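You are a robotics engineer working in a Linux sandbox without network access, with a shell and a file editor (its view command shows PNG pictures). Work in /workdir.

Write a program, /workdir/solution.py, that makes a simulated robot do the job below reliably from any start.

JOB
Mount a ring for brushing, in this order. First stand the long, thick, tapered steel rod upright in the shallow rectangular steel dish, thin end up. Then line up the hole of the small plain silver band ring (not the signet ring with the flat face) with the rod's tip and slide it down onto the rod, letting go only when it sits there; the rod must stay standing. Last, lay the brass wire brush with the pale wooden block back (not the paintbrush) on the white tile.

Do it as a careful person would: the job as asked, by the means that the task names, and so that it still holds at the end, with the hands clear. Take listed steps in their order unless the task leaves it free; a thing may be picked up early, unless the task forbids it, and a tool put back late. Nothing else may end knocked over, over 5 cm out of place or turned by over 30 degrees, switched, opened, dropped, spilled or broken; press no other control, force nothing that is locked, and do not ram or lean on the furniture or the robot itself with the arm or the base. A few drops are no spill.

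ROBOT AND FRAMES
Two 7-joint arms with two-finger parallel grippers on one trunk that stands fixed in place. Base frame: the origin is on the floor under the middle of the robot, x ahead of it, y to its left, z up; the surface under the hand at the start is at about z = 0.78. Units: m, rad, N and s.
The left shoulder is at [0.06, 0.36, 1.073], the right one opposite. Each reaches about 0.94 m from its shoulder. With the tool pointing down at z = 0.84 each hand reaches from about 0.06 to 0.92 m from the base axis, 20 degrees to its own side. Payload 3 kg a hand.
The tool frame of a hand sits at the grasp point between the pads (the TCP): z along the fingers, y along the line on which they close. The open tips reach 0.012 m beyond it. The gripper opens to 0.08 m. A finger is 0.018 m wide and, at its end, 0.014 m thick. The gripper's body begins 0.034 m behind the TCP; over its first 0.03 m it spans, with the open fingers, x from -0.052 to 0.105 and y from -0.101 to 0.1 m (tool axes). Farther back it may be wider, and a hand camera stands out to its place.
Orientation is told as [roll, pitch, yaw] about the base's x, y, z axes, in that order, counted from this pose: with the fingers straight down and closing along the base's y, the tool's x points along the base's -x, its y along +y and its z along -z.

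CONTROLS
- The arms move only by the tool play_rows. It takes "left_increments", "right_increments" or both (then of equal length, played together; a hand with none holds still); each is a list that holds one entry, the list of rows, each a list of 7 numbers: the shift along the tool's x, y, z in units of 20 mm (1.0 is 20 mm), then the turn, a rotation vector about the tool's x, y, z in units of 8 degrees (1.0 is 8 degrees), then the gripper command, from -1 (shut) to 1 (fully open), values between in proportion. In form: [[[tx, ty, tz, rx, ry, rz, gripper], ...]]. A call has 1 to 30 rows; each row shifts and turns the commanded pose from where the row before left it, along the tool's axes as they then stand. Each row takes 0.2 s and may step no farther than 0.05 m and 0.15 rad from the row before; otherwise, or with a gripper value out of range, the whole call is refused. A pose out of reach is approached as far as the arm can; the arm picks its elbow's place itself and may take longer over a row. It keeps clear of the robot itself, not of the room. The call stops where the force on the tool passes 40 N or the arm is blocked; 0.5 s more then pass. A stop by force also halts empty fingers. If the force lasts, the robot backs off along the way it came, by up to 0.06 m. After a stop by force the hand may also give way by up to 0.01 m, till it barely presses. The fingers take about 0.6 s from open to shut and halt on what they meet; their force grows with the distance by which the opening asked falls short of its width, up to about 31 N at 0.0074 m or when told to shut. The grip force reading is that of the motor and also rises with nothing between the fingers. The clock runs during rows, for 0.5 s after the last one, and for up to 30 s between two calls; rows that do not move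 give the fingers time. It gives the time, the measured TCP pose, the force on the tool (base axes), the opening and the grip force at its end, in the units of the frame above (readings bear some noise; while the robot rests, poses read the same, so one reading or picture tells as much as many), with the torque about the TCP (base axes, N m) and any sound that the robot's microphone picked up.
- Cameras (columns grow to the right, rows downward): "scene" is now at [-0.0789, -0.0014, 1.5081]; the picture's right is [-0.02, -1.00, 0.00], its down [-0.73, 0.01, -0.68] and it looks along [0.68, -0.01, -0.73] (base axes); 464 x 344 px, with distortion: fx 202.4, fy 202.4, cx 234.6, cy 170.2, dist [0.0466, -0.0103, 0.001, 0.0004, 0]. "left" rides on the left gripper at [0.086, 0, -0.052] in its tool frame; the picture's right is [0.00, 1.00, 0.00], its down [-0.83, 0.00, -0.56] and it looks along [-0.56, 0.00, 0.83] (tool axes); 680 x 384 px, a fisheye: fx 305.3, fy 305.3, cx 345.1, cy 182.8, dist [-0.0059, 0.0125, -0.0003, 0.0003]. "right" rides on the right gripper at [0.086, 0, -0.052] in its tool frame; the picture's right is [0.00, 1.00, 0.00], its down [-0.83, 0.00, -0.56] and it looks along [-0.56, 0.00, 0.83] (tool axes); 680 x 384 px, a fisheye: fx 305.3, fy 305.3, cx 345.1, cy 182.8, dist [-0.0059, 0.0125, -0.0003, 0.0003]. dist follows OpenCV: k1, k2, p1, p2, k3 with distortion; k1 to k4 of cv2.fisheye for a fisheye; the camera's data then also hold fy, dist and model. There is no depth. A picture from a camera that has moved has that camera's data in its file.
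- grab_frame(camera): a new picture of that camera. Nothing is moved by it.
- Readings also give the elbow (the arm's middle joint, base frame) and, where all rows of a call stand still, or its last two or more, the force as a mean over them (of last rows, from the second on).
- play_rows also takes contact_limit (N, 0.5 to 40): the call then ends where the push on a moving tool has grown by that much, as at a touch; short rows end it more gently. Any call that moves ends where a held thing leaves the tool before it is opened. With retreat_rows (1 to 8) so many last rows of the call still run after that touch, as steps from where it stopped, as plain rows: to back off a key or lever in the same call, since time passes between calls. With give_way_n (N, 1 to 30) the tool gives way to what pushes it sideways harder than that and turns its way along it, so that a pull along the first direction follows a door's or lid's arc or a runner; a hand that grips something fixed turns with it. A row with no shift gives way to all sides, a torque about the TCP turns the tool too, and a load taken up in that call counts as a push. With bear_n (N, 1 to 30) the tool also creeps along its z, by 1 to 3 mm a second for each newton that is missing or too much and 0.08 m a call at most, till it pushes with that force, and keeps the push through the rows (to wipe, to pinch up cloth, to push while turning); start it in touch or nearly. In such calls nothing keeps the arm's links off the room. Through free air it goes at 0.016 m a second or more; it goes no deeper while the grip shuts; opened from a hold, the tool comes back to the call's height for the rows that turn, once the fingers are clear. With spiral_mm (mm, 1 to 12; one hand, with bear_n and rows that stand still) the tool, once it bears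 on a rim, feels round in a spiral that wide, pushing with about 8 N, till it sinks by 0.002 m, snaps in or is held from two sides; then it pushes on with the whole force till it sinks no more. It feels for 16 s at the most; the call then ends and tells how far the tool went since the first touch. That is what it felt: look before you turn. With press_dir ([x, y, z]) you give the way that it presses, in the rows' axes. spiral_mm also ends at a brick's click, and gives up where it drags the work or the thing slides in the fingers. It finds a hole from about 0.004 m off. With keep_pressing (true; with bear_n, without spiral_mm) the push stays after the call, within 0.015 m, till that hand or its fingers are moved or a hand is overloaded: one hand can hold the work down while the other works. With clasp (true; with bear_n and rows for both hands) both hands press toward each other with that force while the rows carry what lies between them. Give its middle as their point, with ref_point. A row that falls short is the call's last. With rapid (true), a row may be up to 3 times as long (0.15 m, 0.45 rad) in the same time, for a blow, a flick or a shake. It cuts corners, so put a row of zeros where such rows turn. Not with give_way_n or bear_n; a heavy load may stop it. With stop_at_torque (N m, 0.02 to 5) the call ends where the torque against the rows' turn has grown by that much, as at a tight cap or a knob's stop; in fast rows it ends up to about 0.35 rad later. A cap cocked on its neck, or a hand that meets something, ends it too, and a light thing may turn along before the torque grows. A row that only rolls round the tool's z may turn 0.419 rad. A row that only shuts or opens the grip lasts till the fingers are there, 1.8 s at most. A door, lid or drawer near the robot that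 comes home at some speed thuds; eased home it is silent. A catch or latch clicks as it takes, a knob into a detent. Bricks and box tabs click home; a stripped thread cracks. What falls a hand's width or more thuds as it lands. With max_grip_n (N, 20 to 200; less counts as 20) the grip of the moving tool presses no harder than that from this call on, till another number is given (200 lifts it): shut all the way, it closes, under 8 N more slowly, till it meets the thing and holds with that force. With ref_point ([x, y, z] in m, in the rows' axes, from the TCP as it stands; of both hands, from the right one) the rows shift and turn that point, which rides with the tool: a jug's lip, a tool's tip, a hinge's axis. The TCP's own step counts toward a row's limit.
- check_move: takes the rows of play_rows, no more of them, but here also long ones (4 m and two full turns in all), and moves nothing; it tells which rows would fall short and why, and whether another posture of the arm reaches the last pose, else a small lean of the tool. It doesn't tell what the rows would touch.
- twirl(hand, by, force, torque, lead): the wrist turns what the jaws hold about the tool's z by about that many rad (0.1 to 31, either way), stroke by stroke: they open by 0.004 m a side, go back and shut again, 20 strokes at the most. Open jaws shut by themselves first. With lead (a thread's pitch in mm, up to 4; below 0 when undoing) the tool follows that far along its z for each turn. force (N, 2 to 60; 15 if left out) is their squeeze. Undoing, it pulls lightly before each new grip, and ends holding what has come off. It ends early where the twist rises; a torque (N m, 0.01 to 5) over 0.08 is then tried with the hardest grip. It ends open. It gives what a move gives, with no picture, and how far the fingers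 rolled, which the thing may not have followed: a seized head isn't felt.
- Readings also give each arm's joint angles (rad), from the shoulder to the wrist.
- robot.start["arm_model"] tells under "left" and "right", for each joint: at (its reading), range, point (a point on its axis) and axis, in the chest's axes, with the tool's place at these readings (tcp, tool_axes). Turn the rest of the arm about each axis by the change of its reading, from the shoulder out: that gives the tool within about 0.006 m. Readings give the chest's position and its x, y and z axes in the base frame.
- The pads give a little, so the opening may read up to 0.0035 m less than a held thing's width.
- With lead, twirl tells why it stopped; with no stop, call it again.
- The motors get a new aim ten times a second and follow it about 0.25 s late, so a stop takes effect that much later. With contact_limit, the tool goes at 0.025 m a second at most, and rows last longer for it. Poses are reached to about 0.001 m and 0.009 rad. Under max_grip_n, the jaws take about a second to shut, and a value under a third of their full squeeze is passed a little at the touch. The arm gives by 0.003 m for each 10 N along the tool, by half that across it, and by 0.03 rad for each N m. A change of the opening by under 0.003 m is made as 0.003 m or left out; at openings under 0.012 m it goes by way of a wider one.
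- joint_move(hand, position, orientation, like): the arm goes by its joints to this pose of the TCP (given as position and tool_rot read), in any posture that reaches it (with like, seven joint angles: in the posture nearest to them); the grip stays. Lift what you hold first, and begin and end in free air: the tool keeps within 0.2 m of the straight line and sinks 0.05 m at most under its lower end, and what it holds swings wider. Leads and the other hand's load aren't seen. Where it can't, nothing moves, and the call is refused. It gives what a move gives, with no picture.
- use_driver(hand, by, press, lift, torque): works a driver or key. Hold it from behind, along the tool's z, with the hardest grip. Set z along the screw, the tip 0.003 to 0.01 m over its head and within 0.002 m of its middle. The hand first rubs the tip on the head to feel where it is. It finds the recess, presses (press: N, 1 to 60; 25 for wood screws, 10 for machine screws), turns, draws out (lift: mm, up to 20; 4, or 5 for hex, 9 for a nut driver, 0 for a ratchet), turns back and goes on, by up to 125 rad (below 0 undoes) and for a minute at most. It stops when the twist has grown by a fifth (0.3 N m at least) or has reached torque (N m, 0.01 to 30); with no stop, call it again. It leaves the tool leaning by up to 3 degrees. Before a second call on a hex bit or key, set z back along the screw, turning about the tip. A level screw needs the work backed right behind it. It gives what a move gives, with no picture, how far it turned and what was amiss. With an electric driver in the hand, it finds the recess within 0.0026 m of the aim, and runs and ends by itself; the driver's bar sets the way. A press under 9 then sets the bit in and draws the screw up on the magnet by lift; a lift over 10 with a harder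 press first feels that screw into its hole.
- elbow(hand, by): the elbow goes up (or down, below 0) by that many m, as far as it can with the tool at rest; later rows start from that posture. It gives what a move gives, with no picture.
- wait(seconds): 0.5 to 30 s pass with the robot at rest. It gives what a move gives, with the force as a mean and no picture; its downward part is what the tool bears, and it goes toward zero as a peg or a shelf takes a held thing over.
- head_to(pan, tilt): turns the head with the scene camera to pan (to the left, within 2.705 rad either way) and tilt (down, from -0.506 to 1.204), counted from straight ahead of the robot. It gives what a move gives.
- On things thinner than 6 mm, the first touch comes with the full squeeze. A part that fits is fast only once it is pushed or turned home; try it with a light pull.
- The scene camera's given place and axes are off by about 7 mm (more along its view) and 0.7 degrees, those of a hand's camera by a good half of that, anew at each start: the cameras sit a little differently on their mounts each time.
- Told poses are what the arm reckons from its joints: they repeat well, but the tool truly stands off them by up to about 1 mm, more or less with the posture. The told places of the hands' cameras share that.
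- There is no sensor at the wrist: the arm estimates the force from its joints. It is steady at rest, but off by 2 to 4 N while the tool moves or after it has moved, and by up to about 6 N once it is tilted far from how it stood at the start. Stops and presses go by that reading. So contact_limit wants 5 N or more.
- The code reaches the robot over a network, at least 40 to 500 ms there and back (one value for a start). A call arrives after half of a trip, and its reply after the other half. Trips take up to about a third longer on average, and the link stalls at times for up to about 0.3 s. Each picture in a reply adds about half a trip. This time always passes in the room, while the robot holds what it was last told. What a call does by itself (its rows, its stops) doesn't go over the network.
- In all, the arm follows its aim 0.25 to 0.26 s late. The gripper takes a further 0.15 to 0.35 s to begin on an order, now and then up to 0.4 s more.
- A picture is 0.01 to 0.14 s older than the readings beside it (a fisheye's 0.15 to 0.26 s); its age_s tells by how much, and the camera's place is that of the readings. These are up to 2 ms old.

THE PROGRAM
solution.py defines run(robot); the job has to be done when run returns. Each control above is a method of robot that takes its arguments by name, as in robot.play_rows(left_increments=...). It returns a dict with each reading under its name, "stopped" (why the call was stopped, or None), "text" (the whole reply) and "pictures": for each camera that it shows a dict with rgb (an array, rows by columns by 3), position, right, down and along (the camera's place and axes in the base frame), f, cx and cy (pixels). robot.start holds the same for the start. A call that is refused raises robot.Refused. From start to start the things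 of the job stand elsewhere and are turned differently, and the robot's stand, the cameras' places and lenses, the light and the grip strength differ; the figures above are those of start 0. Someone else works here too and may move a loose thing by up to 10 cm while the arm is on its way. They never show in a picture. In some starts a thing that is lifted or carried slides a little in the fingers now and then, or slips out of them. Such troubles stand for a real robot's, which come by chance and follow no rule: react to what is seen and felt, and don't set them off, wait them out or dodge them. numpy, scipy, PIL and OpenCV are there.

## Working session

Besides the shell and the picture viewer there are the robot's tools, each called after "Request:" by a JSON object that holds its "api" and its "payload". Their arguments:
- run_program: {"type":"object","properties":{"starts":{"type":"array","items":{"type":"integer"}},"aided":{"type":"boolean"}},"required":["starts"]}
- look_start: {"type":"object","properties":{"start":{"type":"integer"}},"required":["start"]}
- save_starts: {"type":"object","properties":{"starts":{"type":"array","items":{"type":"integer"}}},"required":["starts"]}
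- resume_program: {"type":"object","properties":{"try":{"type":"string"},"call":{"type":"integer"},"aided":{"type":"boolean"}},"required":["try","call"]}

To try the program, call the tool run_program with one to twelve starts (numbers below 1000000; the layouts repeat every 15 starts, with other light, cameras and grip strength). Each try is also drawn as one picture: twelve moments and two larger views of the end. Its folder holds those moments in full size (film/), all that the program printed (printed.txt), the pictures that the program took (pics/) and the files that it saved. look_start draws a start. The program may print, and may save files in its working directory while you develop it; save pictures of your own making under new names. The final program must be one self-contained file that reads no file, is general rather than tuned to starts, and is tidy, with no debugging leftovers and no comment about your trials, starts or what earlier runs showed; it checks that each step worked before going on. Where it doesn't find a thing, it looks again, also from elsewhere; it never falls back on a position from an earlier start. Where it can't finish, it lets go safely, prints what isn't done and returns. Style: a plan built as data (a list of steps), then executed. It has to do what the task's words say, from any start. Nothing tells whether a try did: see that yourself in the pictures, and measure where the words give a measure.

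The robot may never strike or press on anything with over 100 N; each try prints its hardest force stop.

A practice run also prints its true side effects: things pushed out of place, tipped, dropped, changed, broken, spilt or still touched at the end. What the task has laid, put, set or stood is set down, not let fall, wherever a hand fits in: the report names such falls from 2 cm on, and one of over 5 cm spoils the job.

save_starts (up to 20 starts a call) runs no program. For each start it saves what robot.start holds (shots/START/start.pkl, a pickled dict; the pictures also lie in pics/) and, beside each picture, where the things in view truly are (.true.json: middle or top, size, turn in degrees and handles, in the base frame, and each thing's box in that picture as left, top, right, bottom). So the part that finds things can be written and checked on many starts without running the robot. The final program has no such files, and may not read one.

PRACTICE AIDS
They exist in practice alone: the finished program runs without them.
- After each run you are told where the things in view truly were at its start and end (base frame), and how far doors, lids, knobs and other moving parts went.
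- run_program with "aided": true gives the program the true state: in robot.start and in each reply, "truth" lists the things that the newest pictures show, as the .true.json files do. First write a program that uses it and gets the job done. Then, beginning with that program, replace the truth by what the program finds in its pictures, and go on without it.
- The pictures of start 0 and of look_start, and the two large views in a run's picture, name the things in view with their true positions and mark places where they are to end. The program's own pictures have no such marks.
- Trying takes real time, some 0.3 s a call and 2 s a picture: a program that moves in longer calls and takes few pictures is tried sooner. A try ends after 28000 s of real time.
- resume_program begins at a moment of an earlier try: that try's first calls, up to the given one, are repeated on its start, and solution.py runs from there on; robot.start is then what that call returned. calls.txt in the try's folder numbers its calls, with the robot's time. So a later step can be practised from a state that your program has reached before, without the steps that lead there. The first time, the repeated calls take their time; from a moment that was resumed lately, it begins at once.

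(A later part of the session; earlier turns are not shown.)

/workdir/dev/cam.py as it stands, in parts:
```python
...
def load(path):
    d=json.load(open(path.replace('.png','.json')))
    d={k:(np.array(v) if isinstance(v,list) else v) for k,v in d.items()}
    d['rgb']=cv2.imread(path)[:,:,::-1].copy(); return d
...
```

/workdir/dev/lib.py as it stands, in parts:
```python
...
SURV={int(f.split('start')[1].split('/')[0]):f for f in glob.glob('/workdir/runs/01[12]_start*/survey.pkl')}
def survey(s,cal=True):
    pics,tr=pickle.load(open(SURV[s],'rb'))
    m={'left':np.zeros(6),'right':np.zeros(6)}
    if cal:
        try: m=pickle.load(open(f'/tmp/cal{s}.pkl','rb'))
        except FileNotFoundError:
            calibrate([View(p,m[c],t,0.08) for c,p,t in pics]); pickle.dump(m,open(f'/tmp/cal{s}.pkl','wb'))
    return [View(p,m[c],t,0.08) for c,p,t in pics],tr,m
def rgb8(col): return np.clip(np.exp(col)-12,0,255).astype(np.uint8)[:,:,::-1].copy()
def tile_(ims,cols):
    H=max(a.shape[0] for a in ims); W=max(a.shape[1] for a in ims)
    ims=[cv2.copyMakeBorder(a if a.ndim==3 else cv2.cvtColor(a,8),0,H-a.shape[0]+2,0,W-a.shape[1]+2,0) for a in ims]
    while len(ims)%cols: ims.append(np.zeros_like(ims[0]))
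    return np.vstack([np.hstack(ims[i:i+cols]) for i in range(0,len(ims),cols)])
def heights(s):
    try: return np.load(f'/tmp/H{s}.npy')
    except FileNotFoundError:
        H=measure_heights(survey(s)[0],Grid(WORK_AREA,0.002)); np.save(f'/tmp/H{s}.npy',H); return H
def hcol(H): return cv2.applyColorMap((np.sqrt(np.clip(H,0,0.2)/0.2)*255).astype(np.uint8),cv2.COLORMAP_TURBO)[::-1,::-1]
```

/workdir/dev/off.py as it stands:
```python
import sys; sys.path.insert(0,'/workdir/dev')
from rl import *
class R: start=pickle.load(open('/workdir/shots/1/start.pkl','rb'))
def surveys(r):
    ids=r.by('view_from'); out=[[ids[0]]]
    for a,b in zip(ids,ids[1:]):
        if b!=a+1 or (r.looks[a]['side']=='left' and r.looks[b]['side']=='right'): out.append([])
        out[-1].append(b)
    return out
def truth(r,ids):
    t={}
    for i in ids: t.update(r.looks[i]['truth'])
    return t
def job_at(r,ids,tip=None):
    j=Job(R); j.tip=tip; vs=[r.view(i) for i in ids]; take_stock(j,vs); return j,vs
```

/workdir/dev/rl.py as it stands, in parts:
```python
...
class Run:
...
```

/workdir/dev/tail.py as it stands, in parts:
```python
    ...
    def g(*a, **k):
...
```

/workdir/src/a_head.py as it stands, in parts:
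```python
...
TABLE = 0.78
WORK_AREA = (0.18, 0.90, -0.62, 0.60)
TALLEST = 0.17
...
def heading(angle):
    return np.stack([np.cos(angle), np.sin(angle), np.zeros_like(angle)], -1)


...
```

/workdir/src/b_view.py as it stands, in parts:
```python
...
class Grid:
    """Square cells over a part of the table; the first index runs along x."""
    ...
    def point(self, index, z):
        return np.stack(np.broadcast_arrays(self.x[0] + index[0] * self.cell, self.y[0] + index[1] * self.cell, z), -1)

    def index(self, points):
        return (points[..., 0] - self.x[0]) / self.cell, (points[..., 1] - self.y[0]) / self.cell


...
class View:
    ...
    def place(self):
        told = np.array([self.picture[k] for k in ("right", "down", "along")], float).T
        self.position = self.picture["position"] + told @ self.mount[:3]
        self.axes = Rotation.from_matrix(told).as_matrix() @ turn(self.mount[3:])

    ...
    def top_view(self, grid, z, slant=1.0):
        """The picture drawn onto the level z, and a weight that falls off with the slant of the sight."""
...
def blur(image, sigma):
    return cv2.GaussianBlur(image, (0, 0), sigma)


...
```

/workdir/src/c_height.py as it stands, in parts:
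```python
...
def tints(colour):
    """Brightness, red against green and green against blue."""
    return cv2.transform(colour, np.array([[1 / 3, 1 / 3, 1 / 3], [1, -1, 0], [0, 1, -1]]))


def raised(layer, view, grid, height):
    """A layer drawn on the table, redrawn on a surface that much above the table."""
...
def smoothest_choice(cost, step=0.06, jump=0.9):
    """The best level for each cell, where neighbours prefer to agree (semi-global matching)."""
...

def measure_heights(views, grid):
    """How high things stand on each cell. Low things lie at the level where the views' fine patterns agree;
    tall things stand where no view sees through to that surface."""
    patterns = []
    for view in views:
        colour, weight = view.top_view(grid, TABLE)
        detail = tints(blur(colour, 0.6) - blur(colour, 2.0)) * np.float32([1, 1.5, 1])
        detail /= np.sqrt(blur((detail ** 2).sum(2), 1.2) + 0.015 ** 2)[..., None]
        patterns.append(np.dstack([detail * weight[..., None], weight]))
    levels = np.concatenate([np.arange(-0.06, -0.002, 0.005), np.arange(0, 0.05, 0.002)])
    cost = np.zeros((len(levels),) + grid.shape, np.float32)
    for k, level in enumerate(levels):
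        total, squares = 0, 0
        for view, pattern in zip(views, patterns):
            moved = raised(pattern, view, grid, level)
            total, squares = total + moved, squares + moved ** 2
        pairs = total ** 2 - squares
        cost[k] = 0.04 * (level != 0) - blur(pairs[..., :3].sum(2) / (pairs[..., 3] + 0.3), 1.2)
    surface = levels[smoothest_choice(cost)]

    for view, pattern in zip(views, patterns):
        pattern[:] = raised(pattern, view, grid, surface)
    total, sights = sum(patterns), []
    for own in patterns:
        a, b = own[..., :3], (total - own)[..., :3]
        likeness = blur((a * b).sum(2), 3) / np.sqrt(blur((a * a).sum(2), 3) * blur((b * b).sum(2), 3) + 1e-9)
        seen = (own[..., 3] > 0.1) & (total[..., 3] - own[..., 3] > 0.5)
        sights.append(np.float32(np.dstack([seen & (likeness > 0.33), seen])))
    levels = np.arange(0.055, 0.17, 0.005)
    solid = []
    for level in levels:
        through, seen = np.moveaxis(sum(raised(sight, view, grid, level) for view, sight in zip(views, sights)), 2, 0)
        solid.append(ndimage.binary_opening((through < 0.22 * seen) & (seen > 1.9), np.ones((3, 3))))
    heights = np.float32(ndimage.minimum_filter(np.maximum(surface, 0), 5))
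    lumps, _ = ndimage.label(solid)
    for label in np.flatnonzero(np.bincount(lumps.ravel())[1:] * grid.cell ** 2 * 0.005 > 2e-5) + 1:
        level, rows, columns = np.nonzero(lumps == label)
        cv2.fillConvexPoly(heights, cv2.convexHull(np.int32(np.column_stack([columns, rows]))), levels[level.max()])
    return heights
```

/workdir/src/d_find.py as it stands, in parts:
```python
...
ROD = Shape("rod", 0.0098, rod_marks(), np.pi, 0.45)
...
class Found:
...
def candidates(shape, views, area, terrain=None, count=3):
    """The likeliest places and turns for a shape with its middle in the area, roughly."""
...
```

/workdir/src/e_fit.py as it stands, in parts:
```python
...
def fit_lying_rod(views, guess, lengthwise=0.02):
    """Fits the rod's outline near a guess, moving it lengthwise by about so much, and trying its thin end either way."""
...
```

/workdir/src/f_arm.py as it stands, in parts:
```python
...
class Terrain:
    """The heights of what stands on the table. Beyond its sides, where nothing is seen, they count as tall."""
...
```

```bash
cd /workdir; cat >> dev/off.py <<'E'
def all_surveys(pattern='01[5-9]_start*'):
    out=[(f's{s}',(lambda s=s: survey_(s)[0])) for s in sorted(SURV)]
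    for d in sorted(glob.glob('/workdir/runs/'+pattern)):
        if not os.path.exists(d+'/log.pkl'): continue
        r=Run(d)
        for ids in surveys(r)[:3]:
            if len(ids)>=9: out.append((f"{os.path.basename(d).replace('start','')}:{ids[0]}",(lambda r=r,ids=ids:[r.view(i) for i in ids])))
    return out
E
sed -i 's/^def survey(s,cal=True):/def survey_(s,cal=True):/; s/measure_heights(survey(s)/measure_heights(survey_(s)/' dev/lib.py
mkdir -p /tmp/c; cat > /tmp/t.py <<'E'
from off import *
import inspect
src=inspect.getsource(measure_heights)
src=src[:src.index("    total, sights")]+'''
    total=sum(patterns); out=[]
    for view,own in zip(views,patterns):
        a, b = own[..., :3], (total - own)[..., :3]
        likeness = blur((a * b).sum(2), 3) / np.sqrt(blur((a * a).sum(2), 3) * blur((b * b).sum(2), 3) + 1e-9)
        colour,weight=view.top_view(grid,TABLE)
        t=tints(blur(colour,1.0))-view.table_tints
        out.append(np.float16(np.dstack([likeness,own[...,3],total[...,3]-own[...,3],t,weight])))
    return surface.astype(np.float32),out,[v.position for v in views]
'''
exec(src)
A=all_surveys(); k=int(sys.argv[1]); print(len(A))
for name,f in A[k::2]:
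    pickle.dump(measure_heights(f(),Terrain.grid),open(f'/tmp/c/{name}.pkl','wb'))
E
(dev/py /tmp/t.py 0 & dev/py /tmp/t.py 1; wait) 2>&1 | tail; ls /tmp/c | tr '\n' ' '
```

```text
33
33
015_30:0.pkl 015_31:0.pkl 015_4:0.pkl 015_7:0.pkl 016_32:0.pkl 016_33:0.pkl 016_33:26.pkl 016_33:44.pkl 016_35:0.pkl 016_35:20.pkl 016_35:47.pkl 016_36:0.pkl 016_36:26.pkl 016_39:0.pkl 016_40:0.pkl 016_40:18.pkl 016_40:36.pkl 016_41:0.pkl 016_41:20.pkl 016_41:40.pkl s15.pkl s16.pkl s17.pkl s18.pkl s19.pkl s20.pkl s21.pkl s22.pkl s23.pkl s24.pkl s25.pkl s26.pkl s29.pkl 
```

```bash
cd /workdir; cat > /tmp/t.py <<'E'
from off import *
ims=[]
for name in ('016_40:36','016_41:0','s17'):
    surf,out,pos=pickle.load(open(f'/tmp/c/{name}.pkl','rb'))
    for k in (7,9,10,16):
        o=out[k].astype(np.float32); w=o[...,6]>0.1
        im=np.dstack([np.clip(128+o[...,3]*100,0,255),np.clip(128+o[...,4]*500,0,255),np.clip(128+o[...,5]*500,0,255)]).astype(np.uint8)*w[...,None]
        ims.append(im[::-1,::-1][:,:400].copy())
cv2.imwrite('/tmp/a.png',tile_(ims,4))
E
dev/py /tmp/t.py
```

```text
(no output)
```

View /tmp/a.png

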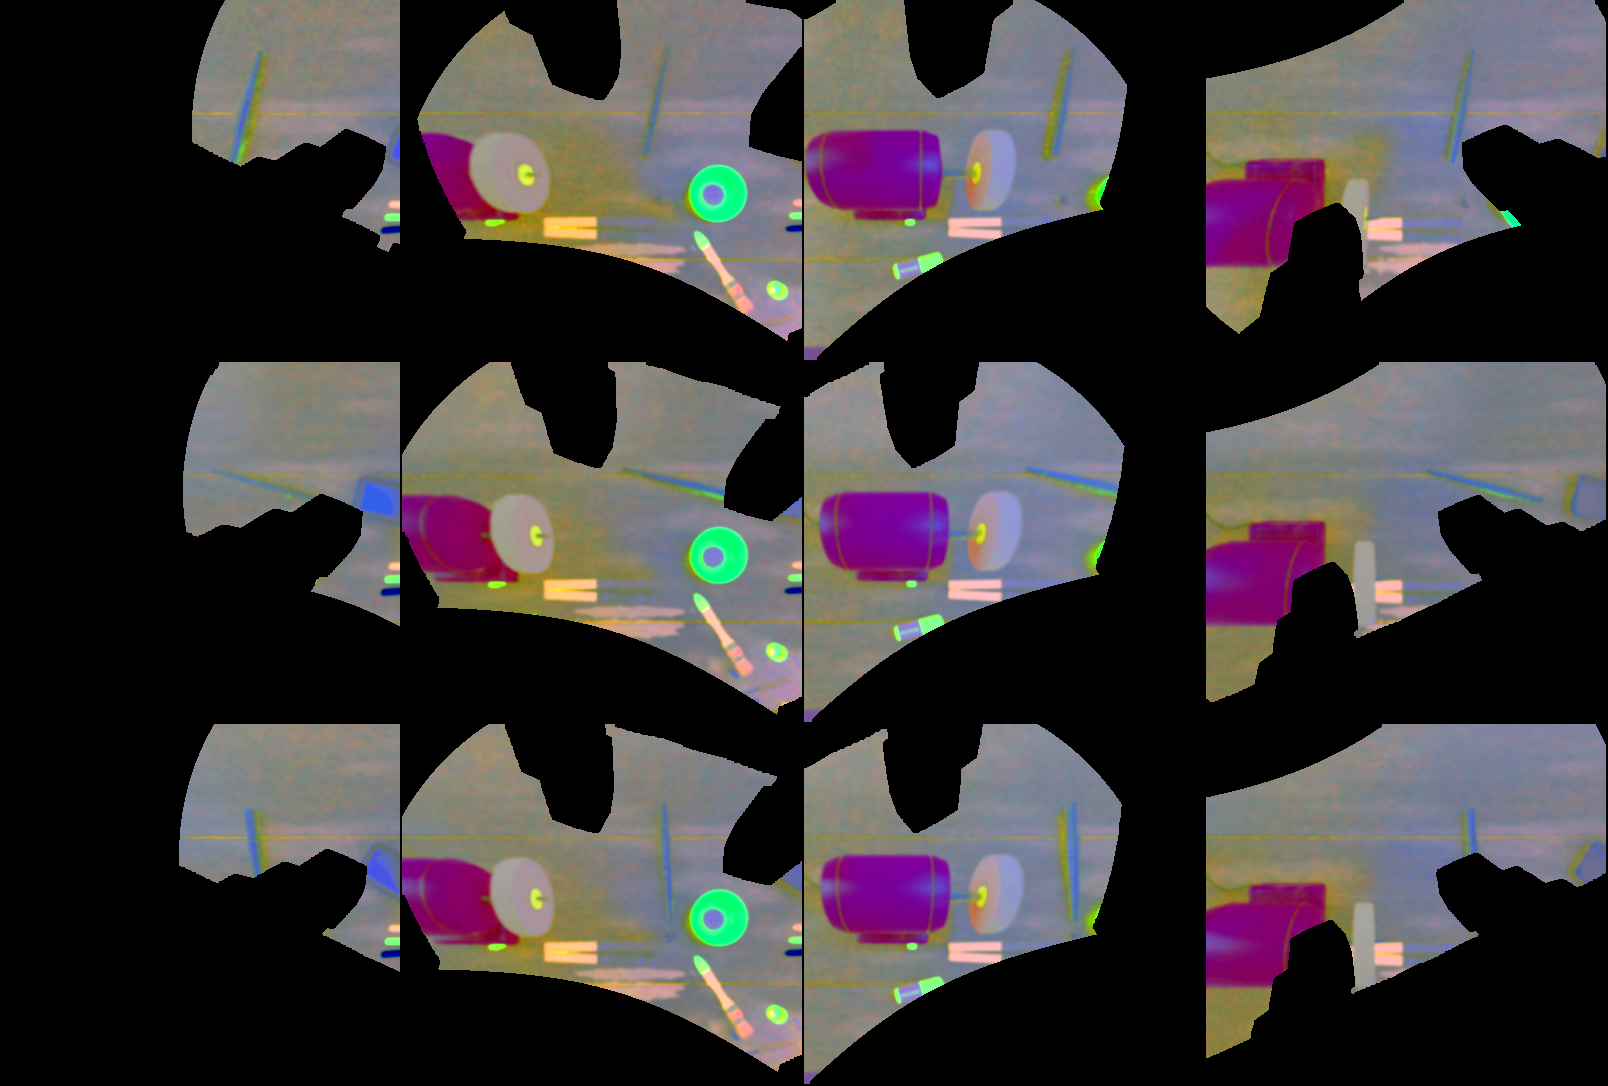

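```bash
cd /workdir; cat > /tmp/t.py <<'E'
from off import *
grid=Terrain.grid; ims=[]
class V:
    def __init__(s,p): s.position=p
HUE,LIKE,SH=map(float,sys.argv[1:4])
for f in sorted(glob.glob('/tmp/c/*.pkl')):
    surf,out,pos=pickle.load(open(f,'rb')); views=[V(p) for p in pos]; sights=[]
    for o in out:
        o=o.astype(np.float32); seen=o[...,6]>0.05
        bare=np.hypot(o[...,4],o[...,5])<HUE
        alike=(o[...,0]>LIKE)&(o[...,1]>0.1)&(o[...,2]>0.5)
        sights.append(np.float32(np.dstack([seen&(bare|alike),seen])))
    levels = np.arange(0.055, 0.17, 0.005); solid=[]
    for level in levels:
        through, seen = np.moveaxis(sum(raised(sight, view, grid, level) for view, sight in zip(views, sights)), 2, 0)
        solid.append(ndimage.binary_opening((through < SH * seen) & (seen > 1.9), np.ones((3, 3))))
    heights = np.float32(ndimage.minimum_filter(np.maximum(surf, 0), 5))
    lumps, _ = ndimage.label(solid)
    for label in np.flatnonzero(np.bincount(lumps.ravel())[1:] * grid.cell ** 2 * 0.005 > 2e-5) + 1:
        level, rows, columns = np.nonzero(lumps == label)
        cv2.fillConvexPoly(heights, cv2.convexHull(np.int32(np.column_stack([columns, rows]))), levels[level.max()])
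    im=hcol(heights)[::-1,::-1].copy()
    for (x0,x1,y0,y1) in ((0.4575,0.5825,0.342,0.498),(0.47,0.57,0.272,0.294)):
        a=grid.index(np.array([x0,y0])); b=grid.index(np.array([x1,y1])); cv2.rectangle(im,(int(a[1]),int(a[0])),(int(b[1]),int(b[0])),(255,255,255),1)
    im=cv2.resize(im[::-1,::-1],None,fx=0.5,fy=0.5,interpolation=cv2.INTER_AREA); cv2.putText(im,os.path.basename(f)[:-4],(3,14),0,0.45,(0,255,255),1); ims.append(im)
cv2.imwrite('/tmp/a.png',tile_(ims,5))
E
dev/py /tmp/t.py 0.075 0.45 0.25
```

```text
(no output)
```

View /tmp/a.png

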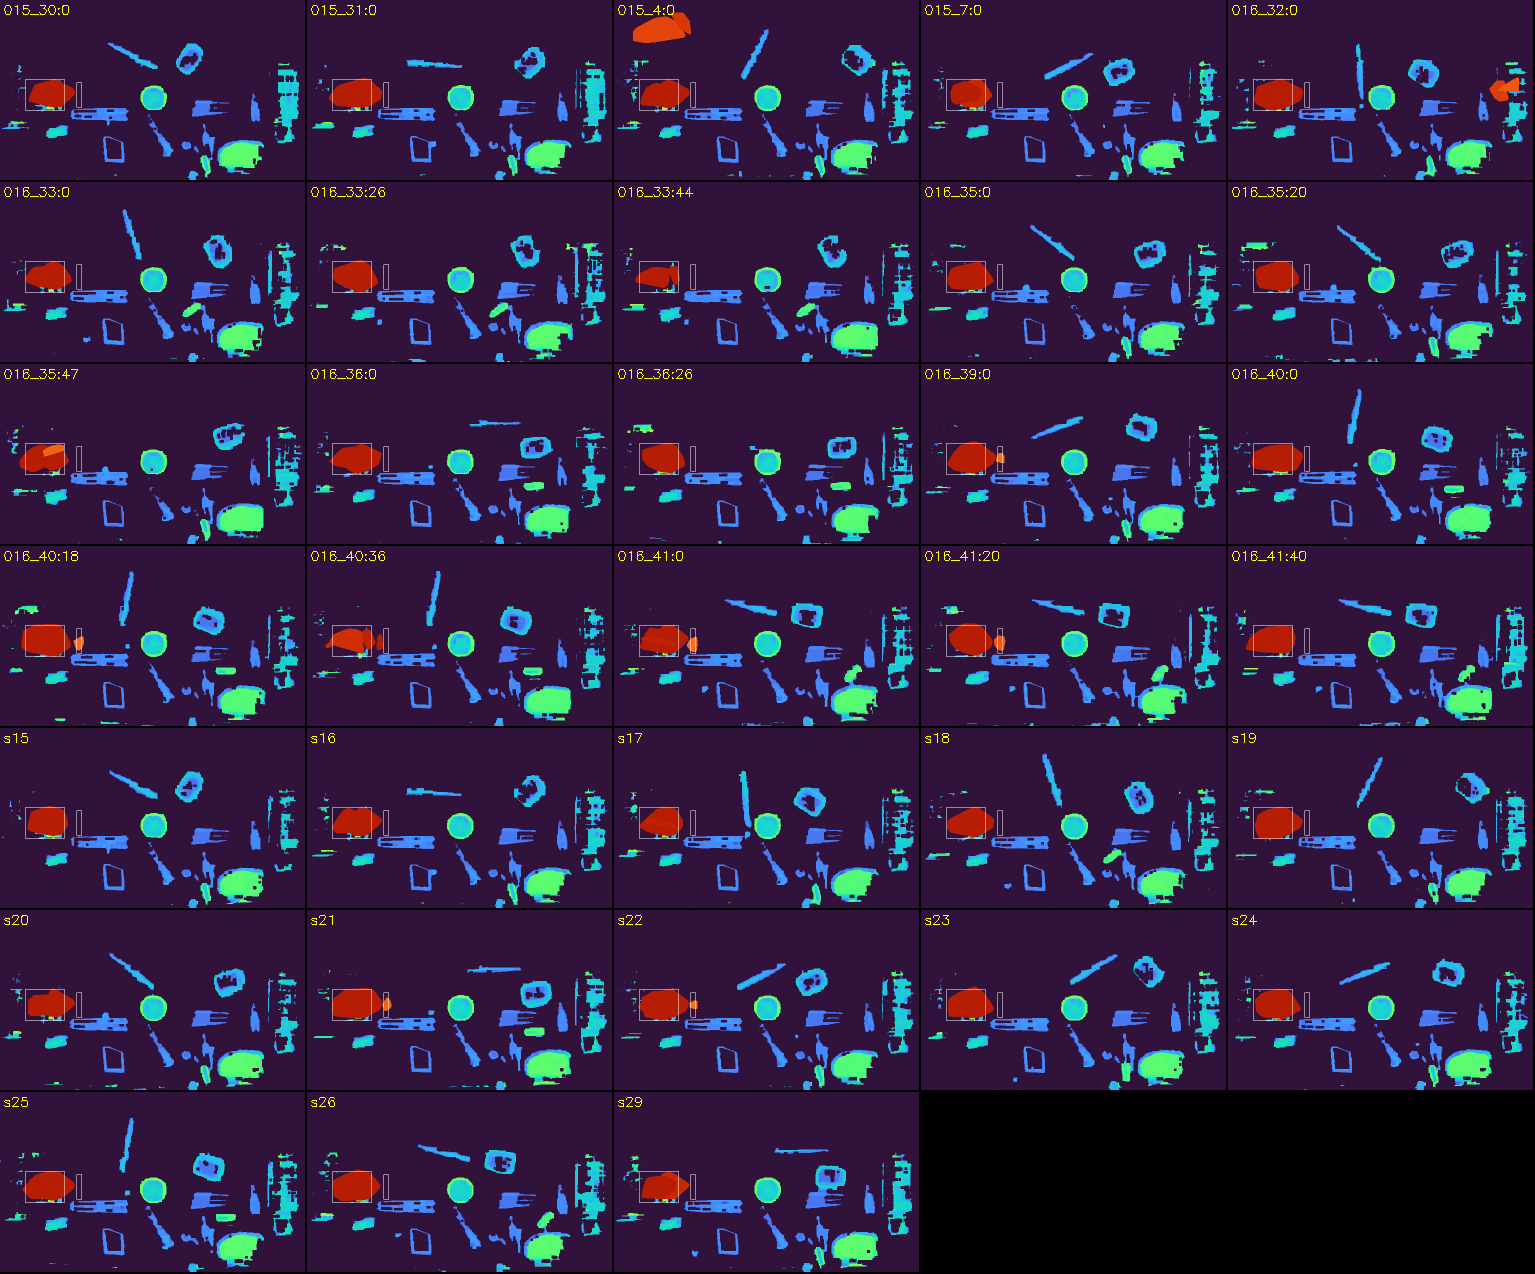

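```bash
cd /workdir; cat > /tmp/t.py <<'E'
from off import *
grid=Terrain.grid
class V:
    def __init__(s,p): s.position=p
P=grid.point(np.indices(grid.shape),0)
def box(x0,x1,y0,y1): return (P[...,0]>x0)&(P[...,0]<x1)&(P[...,1]>y0)&(P[...,1]<y1)
mop,body,zone=box(0.475,0.565,0.274,0.292),box(0.465,0.575,0.35,0.49),box(0.42,0.62,0.24,0.6)
def go(f,HUE,LIGHT,LIKE,SH,W):
    surf,out,pos=f; views=[V(p) for p in pos]; sights=[]
    for o in out:
        o=o.astype(np.float32); seen=o[...,6]>W
        bare=(np.hypot(o[...,4],o[...,5])<HUE)&(o[...,3]<LIGHT)
        alike=(o[...,0]>LIKE)&(o[...,1]>0.1)&(o[...,2]>0.5)
        sights.append(np.float32(np.dstack([seen&(bare|alike),seen])))
    levels = np.arange(0.055, 0.17, 0.005); solid=[]
    for level in levels:
        through, seen = np.moveaxis(sum(raised(sight, view, grid, level) for view, sight in zip(views, sights)), 2, 0)
        solid.append(ndimage.binary_opening((through < SH * seen) & (seen > 1.9), np.ones((3, 3))))
    heights = np.float32(ndimage.minimum_filter(np.maximum(surf, 0), 5))
    lumps, _ = ndimage.label(solid)
    for label in np.flatnonzero(np.bincount(lumps.ravel())[1:] * grid.cell ** 2 * 0.005 > 2e-5) + 1:
        level, rows, columns = np.nonzero(lumps == label)
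        cv2.fillConvexPoly(heights, cv2.convexHull(np.int32(np.column_stack([columns, rows]))), levels[level.max()])
    return heights
if __name__=='__main__':
  PS=eval(sys.argv[1]); res=[[] for _ in PS]
  for f in sorted(glob.glob('/tmp/c/*.pkl')):
    d=pickle.load(open(f,'rb'))
    for p,r in zip(PS,res):
        H=go(d,*p); r.append(((H[mop]>0.12).mean(),(H[body]>0.12).mean(),((H>0.052)&~zone).sum()*0.04,((H>0.052)&~zone&box(0.2,0.82,-0.42,0.35)).sum()*0.04))
  for p,r in zip(PS,res):
    r=np.array(r); print(p,'mop mean/min %.2f %.2f body %.2f %.2f phantom cm2 mean %.0f max %.0f n %d; central n %d max %.0f'%(r[:,0].mean(),r[:,0].min(),r[:,1].mean(),r[:,1].min(),r[:,2].mean(),r[:,2].max(),(r[:,2]>0).sum(),(r[:,3]>0).sum(),r[:,3].max()))
E
(dev/py /tmp/t.py "[(0,0,0.33,0.22,0.1),(0.06,0.3,0.45,0.25,0.05),(0.06,0.3,0.6,0.25,0.05),(0.06,0.3,0.6,0.35,0.05)]" & dev/py /tmp/t.py "[(0.075,0.15,0.45,0.35,0.05),(0.075,0.15,0.6,0.35,0.05),(0.075,0.15,0.75,0.25,0.05),(0.05,0.3,0.6,0.25,0.1)]"; wait) 2>&1
```

```text
(0, 0, 0.33, 0.22, 0.1) mop mean/min 1.00 1.00 body 0.62 0.17 phantom cm2 mean 356 max 533 n 33; central n 32 max 308
(0.06, 0.3, 0.45, 0.25, 0.05) mop mean/min 1.00 0.96 body 0.86 0.62 phantom cm2 mean 26 max 244 n 15; central n 4 max 47
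(0.06, 0.3, 0.6, 0.25, 0.05) mop mean/min 1.00 0.96 body 0.98 0.94 phantom cm2 mean 70 max 295 n 29; central n 22 max 61
(0.06, 0.3, 0.6, 0.35, 0.05) mop mean/min 1.00 1.00 body 1.00 0.98 phantom cm2 mean 210 max 520 n 33; central n 33 max 160
(0.075, 0.15, 0.45, 0.35, 0.05) mop mean/min 1.00 1.00 body 0.98 0.89 phantom cm2 mean 43 max 419 n 19; central n 19 max 90
(0.075, 0.15, 0.6, 0.35, 0.05) mop mean/min 1.00 1.00 body 1.00 0.98 phantom cm2 mean 173 max 731 n 32; central n 32 max 287
(0.075, 0.15, 0.75, 0.25, 0.05) mop mean/min 1.00 1.00 body 1.00 0.98 phantom cm2 mean 154 max 818 n 33; central n 33 max 436
(0.05, 0.3, 0.6, 0.25, 0.1) mop mean/min 1.00 1.00 body 0.98 0.93 phantom cm2 mean 97 max 316 n 32; central n 26 max 97
```

```bash
cd /workdir; cp /tmp/t.py /tmp/carve.py; (dev/py /tmp/t.py "[(0.075,0.3,0.45,0.25,0.05),(0.075,0.3,0.45,0.3,0.05),(0.075,0.3,0.5,0.25,0.05),(0.085,0.25,0.5,0.25,0.05)]" & dev/py /tmp/t.py "[(0.075,0.2,0.45,0.25,0.05),(0.09,0.3,0.5,0.3,0.05),(0.075,0.3,0.45,0.25,0.02),(0.075,0.35,0.5,0.21,0.02)]"; wait) 2>&1
cat > /tmp/t2.py <<'E'
from carve import *
ims=[]
for f in sorted(glob.glob('/tmp/c/*.pkl')):
    H=go(pickle.load(open(f,'rb')),0.075,0.3,0.45,0.25,0.05)
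    if ((H>0.052)&~zone).sum()==0 and len(ims)>2: continue
    im=cv2.resize(hcol(H),None,fx=0.5,fy=0.5,interpolation=cv2.INTER_AREA); cv2.putText(im,os.path.basename(f)[:-4],(3,14),0,0.45,(0,255,255),1); ims.append(im)
cv2.imwrite('/tmp/a.png',tile_(ims,4))
E
dev/py /tmp/t2.py
```

```text
(0.075, 0.2, 0.45, 0.25, 0.05) mop mean/min 0.99 0.85 body 0.86 0.61 phantom cm2 mean 15 max 262 n 10; central n 9 max 46
(0.09, 0.3, 0.5, 0.3, 0.05) mop mean/min 0.87 0.00 body 0.95 0.86 phantom cm2 mean 6 max 125 n 5; central n 5 max 24
(0.075, 0.3, 0.45, 0.25, 0.02) mop mean/min 0.96 0.43 body 0.86 0.61 phantom cm2 mean 10 max 207 n 5; central n 4 max 37
(0.075, 0.35, 0.5, 0.21, 0.02) mop mean/min 0.89 0.00 body 0.91 0.74 phantom cm2 mean 10 max 206 n 4; central n 3 max 37
(0.075, 0.3, 0.45, 0.25, 0.05) mop mean/min 0.93 0.00 body 0.86 0.61 phantom cm2 mean 10 max 197 n 5; central n 4 max 36
(0.075, 0.3, 0.45, 0.3, 0.05) mop mean/min 0.99 0.86 body 0.92 0.79 phantom cm2 mean 16 max 200 n 8; central n 4 max 37
(0.075, 0.3, 0.5, 0.25, 0.05) mop mean/min 0.98 0.78 body 0.91 0.76 phantom cm2 mean 13 max 197 n 10; central n 8 max 36
(0.085, 0.25, 0.5, 0.25, 0.05) mop mean/min 0.89 0.00 body 0.91 0.76 phantom cm2 mean 7 max 136 n 6; central n 6 max 26
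```

View /tmp/a.png

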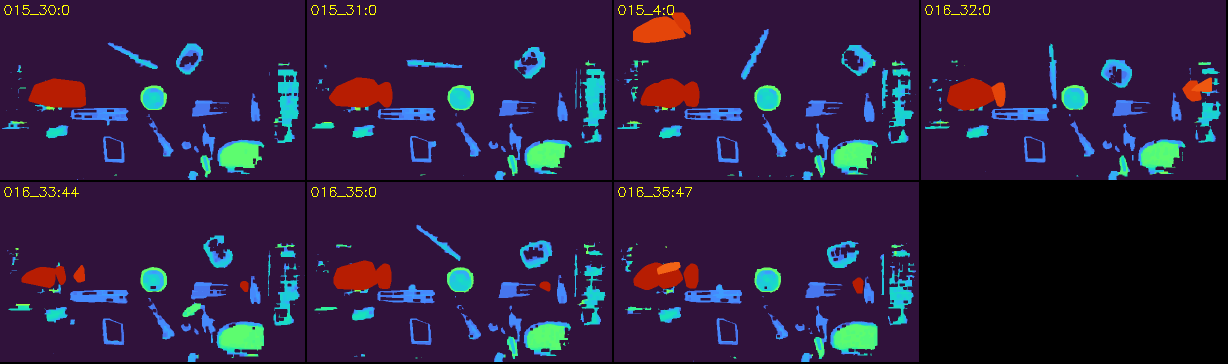

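```bash
cd /workdir; sed -i 's/        cv2.fillConvexPoly(heights/        if levels[level.min()]<0.08: cv2.fillConvexPoly(heights/' /tmp/carve.py; (dev/py /tmp/carve.py "[(0.075,0.3,0.45,0.3,0.05),(0.065,0.3,0.45,0.3,0.05),(0.075,0.25,0.47,0.3,0.05)]" & dev/py /tmp/carve.py "[(0.07,0.3,0.5,0.3,0.05),(0.07,0.3,0.45,0.34,0.05),(0.07,0.3,0.45,0.3,0.02)]"; wait) 2>&1
```

```text
(0.07, 0.3, 0.5, 0.3, 0.05) mop mean/min 1.00 0.95 body 0.96 0.86 phantom cm2 mean 31 max 218 n 16; central n 5 max 41
(0.07, 0.3, 0.45, 0.34, 0.05) mop mean/min 1.00 1.00 body 0.98 0.89 phantom cm2 mean 38 max 331 n 17; central n 10 max 82
(0.07, 0.3, 0.45, 0.3, 0.02) mop mean/min 1.00 0.97 body 0.93 0.79 phantom cm2 mean 20 max 220 n 10; central n 1 max 40
(0.075, 0.3, 0.45, 0.3, 0.05) mop mean/min 0.99 0.86 body 0.92 0.79 phantom cm2 mean 14 max 200 n 8; central n 1 max 37
(0.065, 0.3, 0.45, 0.3, 0.05) mop mean/min 1.00 0.96 body 0.93 0.79 phantom cm2 mean 30 max 246 n 15; central n 1 max 47
(0.075, 0.25, 0.47, 0.3, 0.05) mop mean/min 0.99 0.88 body 0.94 0.81 phantom cm2 mean 17 max 236 n 9; central n 2 max 64
```

```bash
cd /workdir; python3 - <<'E'
p='src/c_height.py'; s=open(p).read()
s=s[:s.index("def measure_heights")]+'''def measure_heights(views, grid):
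    """How high things stand on each cell. Low things lie at the level where the views' fine patterns agree;
    tall things stand where the views see through neither to that surface nor to the colour of the bare table."""
    patterns, sights = [], []
    for view in views:
        colour, weight = view.top_view(grid, TABLE)
        detail = tints(blur(colour, 0.6) - blur(colour, 2.0)) * np.float32([1, 1.5, 1])
        detail /= np.sqrt(blur((detail ** 2).sum(2), 1.2) + 0.015 ** 2)[..., None]
        patterns.append(np.dstack([detail * weight[..., None], weight]))
        light, red, yellow = cv2.split(tints(blur(colour, 1.0)) - view.table_tints)
        sights.append(np.dstack([(np.hypot(red, yellow) < 0.07) & (light < 0.3) & (weight > 0.02), weight > 0.02]))

    levels = np.concatenate([np.arange(-0.06, -0.002, 0.005), np.arange(0, 0.05, 0.002)])
    cost = np.zeros((len(levels),) + grid.shape, np.float32)
    for k, level in enumerate(levels):
        total, squares = 0, 0
        for view, pattern in zip(views, patterns):
            moved = raised(pattern, view, grid, level)
            total, squares = total + moved, squares + moved ** 2
        pairs = total ** 2 - squares
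        cost[k] = 0.04 * (level != 0) - blur(pairs[..., :3].sum(2) / (pairs[..., 3] + 0.3), 1.2)
    surface = levels[smoothest_choice(cost)]

    for view, pattern in zip(views, patterns):
        pattern[:] = raised(pattern, view, grid, surface)
    total = sum(patterns)
    for own, sight in zip(patterns, sights):
        a, b = own[..., :3], (total - own)[..., :3]
        likeness = blur((a * b).sum(2), 3) / np.sqrt(blur((a * a).sum(2), 3) * blur((b * b).sum(2), 3) + 1e-9)
        sight[..., 0] |= (likeness > 0.45) & sight[..., 1] & (own[..., 3] > 0.1) & (total[..., 3] - own[..., 3] > 0.5)
    levels, solid = np.arange(0.055, TALLEST, 0.005), []
    for level in levels:
        through, seen = cv2.split(sum(raised(np.float32(sight), view, grid, level) for view, sight in zip(views, sights)))
        solid.append(ndimage.binary_opening((through < 0.3 * seen) & (seen > 1.9), np.ones((3, 3))))
    heights = np.float32(ndimage.minimum_filter(np.maximum(surface, 0), 5))
    lumps, _ = ndimage.label(solid)
    for label in np.flatnonzero(np.bincount(lumps.ravel())[1:] * grid.cell ** 2 * 0.005 > 2e-5) + 1:
        level, rows, columns = np.nonzero(lumps == label)
        if levels[level.min()] < 0.08:
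            cv2.fillConvexPoly(heights, cv2.convexHull(np.int32(np.column_stack([columns, rows]))), levels[level.max()])
    return heights
'''
open(p,'w').write(s)
E
cat > /tmp/t.py <<'E'
from off import *
for d in sorted(glob.glob('/workdir/runs/01[456]_start*')):
    if not os.path.exists(d+'/log.pkl'): continue
    r=Run(d); n=0
    for name,a,res in r.calls:
        if name=='fit_lying_rod' and len(a[0][1])==2 and n<2:
            n+=1
            vs=[r.view(i) for i in a[0][1]]; g=Found(**a[1][1]); out=[]
            for off in (0,0.012,0.03,-0.04,0.06):
                gg=Found(g.place+off*heading(g.yaw+np.pi/2),g.yaw,0)
                f=fit_lying_rod(vs,gg,0.0); out.append(round(float(f.score),2))
            f=fit_lying_rod(vs,g,0.0)
            T=r.looks[a[0][1][1]]['truth'].get('rod')
            e=(np.array(T['centre'])-f.place)@heading(f.yaw+np.array([0,np.pi/2])).T*1000 if T else None
            print(os.path.basename(d),'survey %.2f'%g.score,out,'err',e,'yaw err %.1f'%((np.degrees(f.yaw)-T['yaw']+90)%180-90),'each',[round(float(fit_lying_rod([v],g,0.0).score),2) for v in vs])
E
dev/py /tmp/t.py
```

```text
014_start0 survey 0.62 [0.53, 0.28, 0.05, 0.06, 0.09] err [4.3782 0.4563] yaw err -0.3 each [0.53, 0.49]
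014_start16 survey 0.64 [0.61, 0.61, 0.24, 0.03, 0.04] err [ 5.908  -0.0219] yaw err 0.3 each [0.54, 0.66]
015_start30 survey 0.66 [0.65, 0.3, 0.16, 0.09, 0.09] err [5.9604 1.1717] yaw err -0.3 each [0.66, 0.6]
015_start31 survey 0.67 [0.61, 0.24, 0.26, 0.04, 0.06] err [ 4.3851 -0.3378] yaw err 0.2 each [0.57, 0.65]
015_start4 survey 0.59 [0.5, 0.22, 0.04, 0.04, 0.04] err [4.7757 1.358 ] yaw err -0.3 each [0.5, 0.47]
015_start7 survey 0.64 [0.45, 0.29, 0.09, 0.05, 0.1] err [3.2981 1.1497] yaw err -0.7 each [0.49, 0.39]
016_start32 survey 0.61 [0.49, 0.24, 0.28, 0.05, 0.06] err [4.6362 0.1766] yaw err 0.5 each [0.45, 0.5]
016_start33 survey 0.45 [0.53, 0.22, 0.3, 0.07, 0.06] err [5.7515 0.8171] yaw err -0.2 each [0.51, 0.52]
016_start35 survey 0.56 [0.52, 0.29, 0.08, 0.05, 0.09] err [ 4.6067 -0.0971] yaw err 0.0 each [0.57, 0.45]
016_start35 survey 0.50 [0.48, 0.28, 0.08, 0.07, 0.08] err [4.4771 0.055 ] yaw err -0.5 each [0.55, 0.39]
016_start36 survey 0.55 [0.56, 0.4, 0.32, 0.03, 0.08] err [5.8171 0.9636] yaw err 0.6 each [0.58, 0.55]
016_start39 survey 0.55 [0.41, 0.26, 0.07, 0.11, 0.05] err [ 3.5343 -0.9952] yaw err -0.5 each [0.41, 0.39]
016_start40 survey 0.54 [0.49, 0.17, 0.12, 0.04, 0.07] err [4.0199 1.635 ] yaw err -0.6 each [0.45, 0.49]
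016_start41 survey 0.49 [0.32, 0.23, 0.23, 0.12, 0.08] err [4.6139 1.0681] yaw err -0.0 each [0.34, 0.32]
016_start41 survey 0.46 [0.34, 0.22, 0.04, 0.16, 0.07] err [4.4016 1.2388] yaw err -0.2 each [0.39, 0.31]
```

```bash
cd /workdir; cat > /tmp/t.py <<'E'
from off import *
A=all_surveys(); k=int(sys.argv[1])
for name,f in A[k::2]:
    vs=f(); H=measure_heights(vs,Terrain.grid); np.save(f'/tmp/c/H_{name}.npy',H); T=Terrain(H)
    print(name,[(round(float(g.score),2),round(float(fit_lying_rod(vs,g).score),2),g.place[:2].round(2).tolist()) for g in candidates(ROD,vs,WORK_AREA,T,2)],flush=True)
E
(dev/py /tmp/t.py 0 & dev/py /tmp/t.py 1; wait) 2>&1 | sort
```

```text
015_30:0 [(0.79, 0.66, [0.67, 0.06]), (0.4, 0.29, [0.39, 0.53])]
015_31:0 [(0.81, 0.68, [0.64, 0.08]), (0.39, 0.27, [0.59, -0.28])]
015_4:0 [(0.82, 0.6, [0.69, 0.03]), (0.52, 0.38, [0.53, -0.48])]
015_7:0 [(0.71, 0.64, [0.64, 0.0]), (0.37, 0.27, [0.61, -0.26])]
016_32:0 [(0.74, 0.61, [0.61, 0.07]), (0.35, 0.25, [0.6, -0.26])]
016_33:0 [(0.69, 0.46, [0.68, 0.07]), (0.59, 0.35, [0.54, -0.48])]
016_33:26 [(0.6, 0.34, [0.55, -0.48]), (0.33, 0.22, [0.55, -0.26])]
016_33:44 [(0.34, 0.22, [0.65, -0.21]), (0.33, 0.25, [0.55, -0.27])]
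016_35:0 [(0.78, 0.56, [0.65, 0.07]), (0.36, 0.38, [0.53, -0.47])]
016_35:20 [(0.77, 0.5, [0.65, 0.07]), (0.7, 0.41, [0.55, -0.48])]
016_35:47 [(0.35, 0.27, [0.67, -0.36]), (0.33, 0.35, [0.56, -0.48])]
016_36:0 [(0.63, 0.55, [0.66, -0.15]), (0.33, 0.31, [0.61, -0.38])]
016_36:26 [(0.53, 0.39, [0.54, -0.48]), (0.33, 0.31, [0.61, -0.37])]
016_39:0 [(0.8, 0.55, [0.65, 0.05]), (0.36, 0.36, [0.66, -0.36])]
016_40:0 [(0.81, 0.53, [0.69, 0.09]), (0.37, 0.28, [0.61, -0.31])]
016_40:18 [(0.79, 0.54, [0.69, 0.09]), (0.6, 0.42, [0.55, -0.48])]
016_40:36 [(0.83, 0.54, [0.69, 0.09]), (0.37, 0.26, [0.61, -0.31])]
016_41:0 [(0.72, 0.49, [0.65, 0.05]), (0.65, 0.39, [0.54, -0.48])]
016_41:20 [(0.72, 0.46, [0.65, 0.05]), (0.72, 0.38, [0.55, -0.48])]
016_41:40 [(0.72, 0.52, [0.65, 0.04]), (0.67, 0.35, [0.55, -0.48])]
s15 [(0.76, 0.59, [0.67, 0.06]), (0.43, 0.4, [0.55, -0.48])]
s16 [(0.77, 0.64, [0.64, 0.09]), (0.63, 0.4, [0.55, -0.48])]
s17 [(0.84, 0.57, [0.61, 0.07]), (0.56, 0.41, [0.54, -0.48])]
s18 [(0.95, 0.53, [0.68, 0.07]), (0.63, 0.37, [0.54, -0.47])]
s19 [(0.8, 0.63, [0.69, 0.03]), (0.45, 0.42, [0.53, -0.47])]
s20 [(0.72, 0.56, [0.65, 0.07]), (0.47, 0.42, [0.55, -0.48])]
s21 [(0.71, 0.51, [0.66, -0.15]), (0.56, 0.46, [0.55, -0.48])]
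s22 [(0.77, 0.61, [0.64, 0.0]), (0.38, 0.39, [0.54, -0.48])]
s23 [(0.77, 0.66, [0.67, -0.09]), (0.46, 0.4, [0.54, -0.47])]
s24 [(0.8, 0.62, [0.65, 0.05]), (0.55, 0.4, [0.53, -0.47])]
s25 [(0.82, 0.52, [0.69, 0.09]), (0.55, 0.4, [0.54, -0.47])]
s26 [(0.79, 0.58, [0.65, 0.05]), (0.49, 0.37, [0.54, -0.48])]
s29 [(0.71, 0.56, [0.66, -0.15]), (0.38, 0.29, [0.59, -0.33])]
```

```bash
cd /workdir; cat > /tmp/t.py <<'E'
from off import *
A=dict(all_surveys()); ims=[]
for name in ('016_41:20','016_33:0'):
    vs=A[name](); g=Grid(WORK_AREA,0.0016); tot=0;W=0
    for v in vs:
        c,w=v.top_view(g,TABLE+0.01,0.8); tot=tot+(c-v.table_tints[0])*w[...,None]; W=W+w
    ims.append(rgb8(tot/(W[...,None]+1e-6)+4.7)[::-1,::-1]); ims.append(cv2.resize(hcol(np.load(f'/tmp/c/H_{name}.npy')),ims[-1].shape[1::-1]))
cv2.imwrite('/tmp/a.png',tile_(ims,2))
E
dev/py /tmp/t.py
```

```text
(no output)
```

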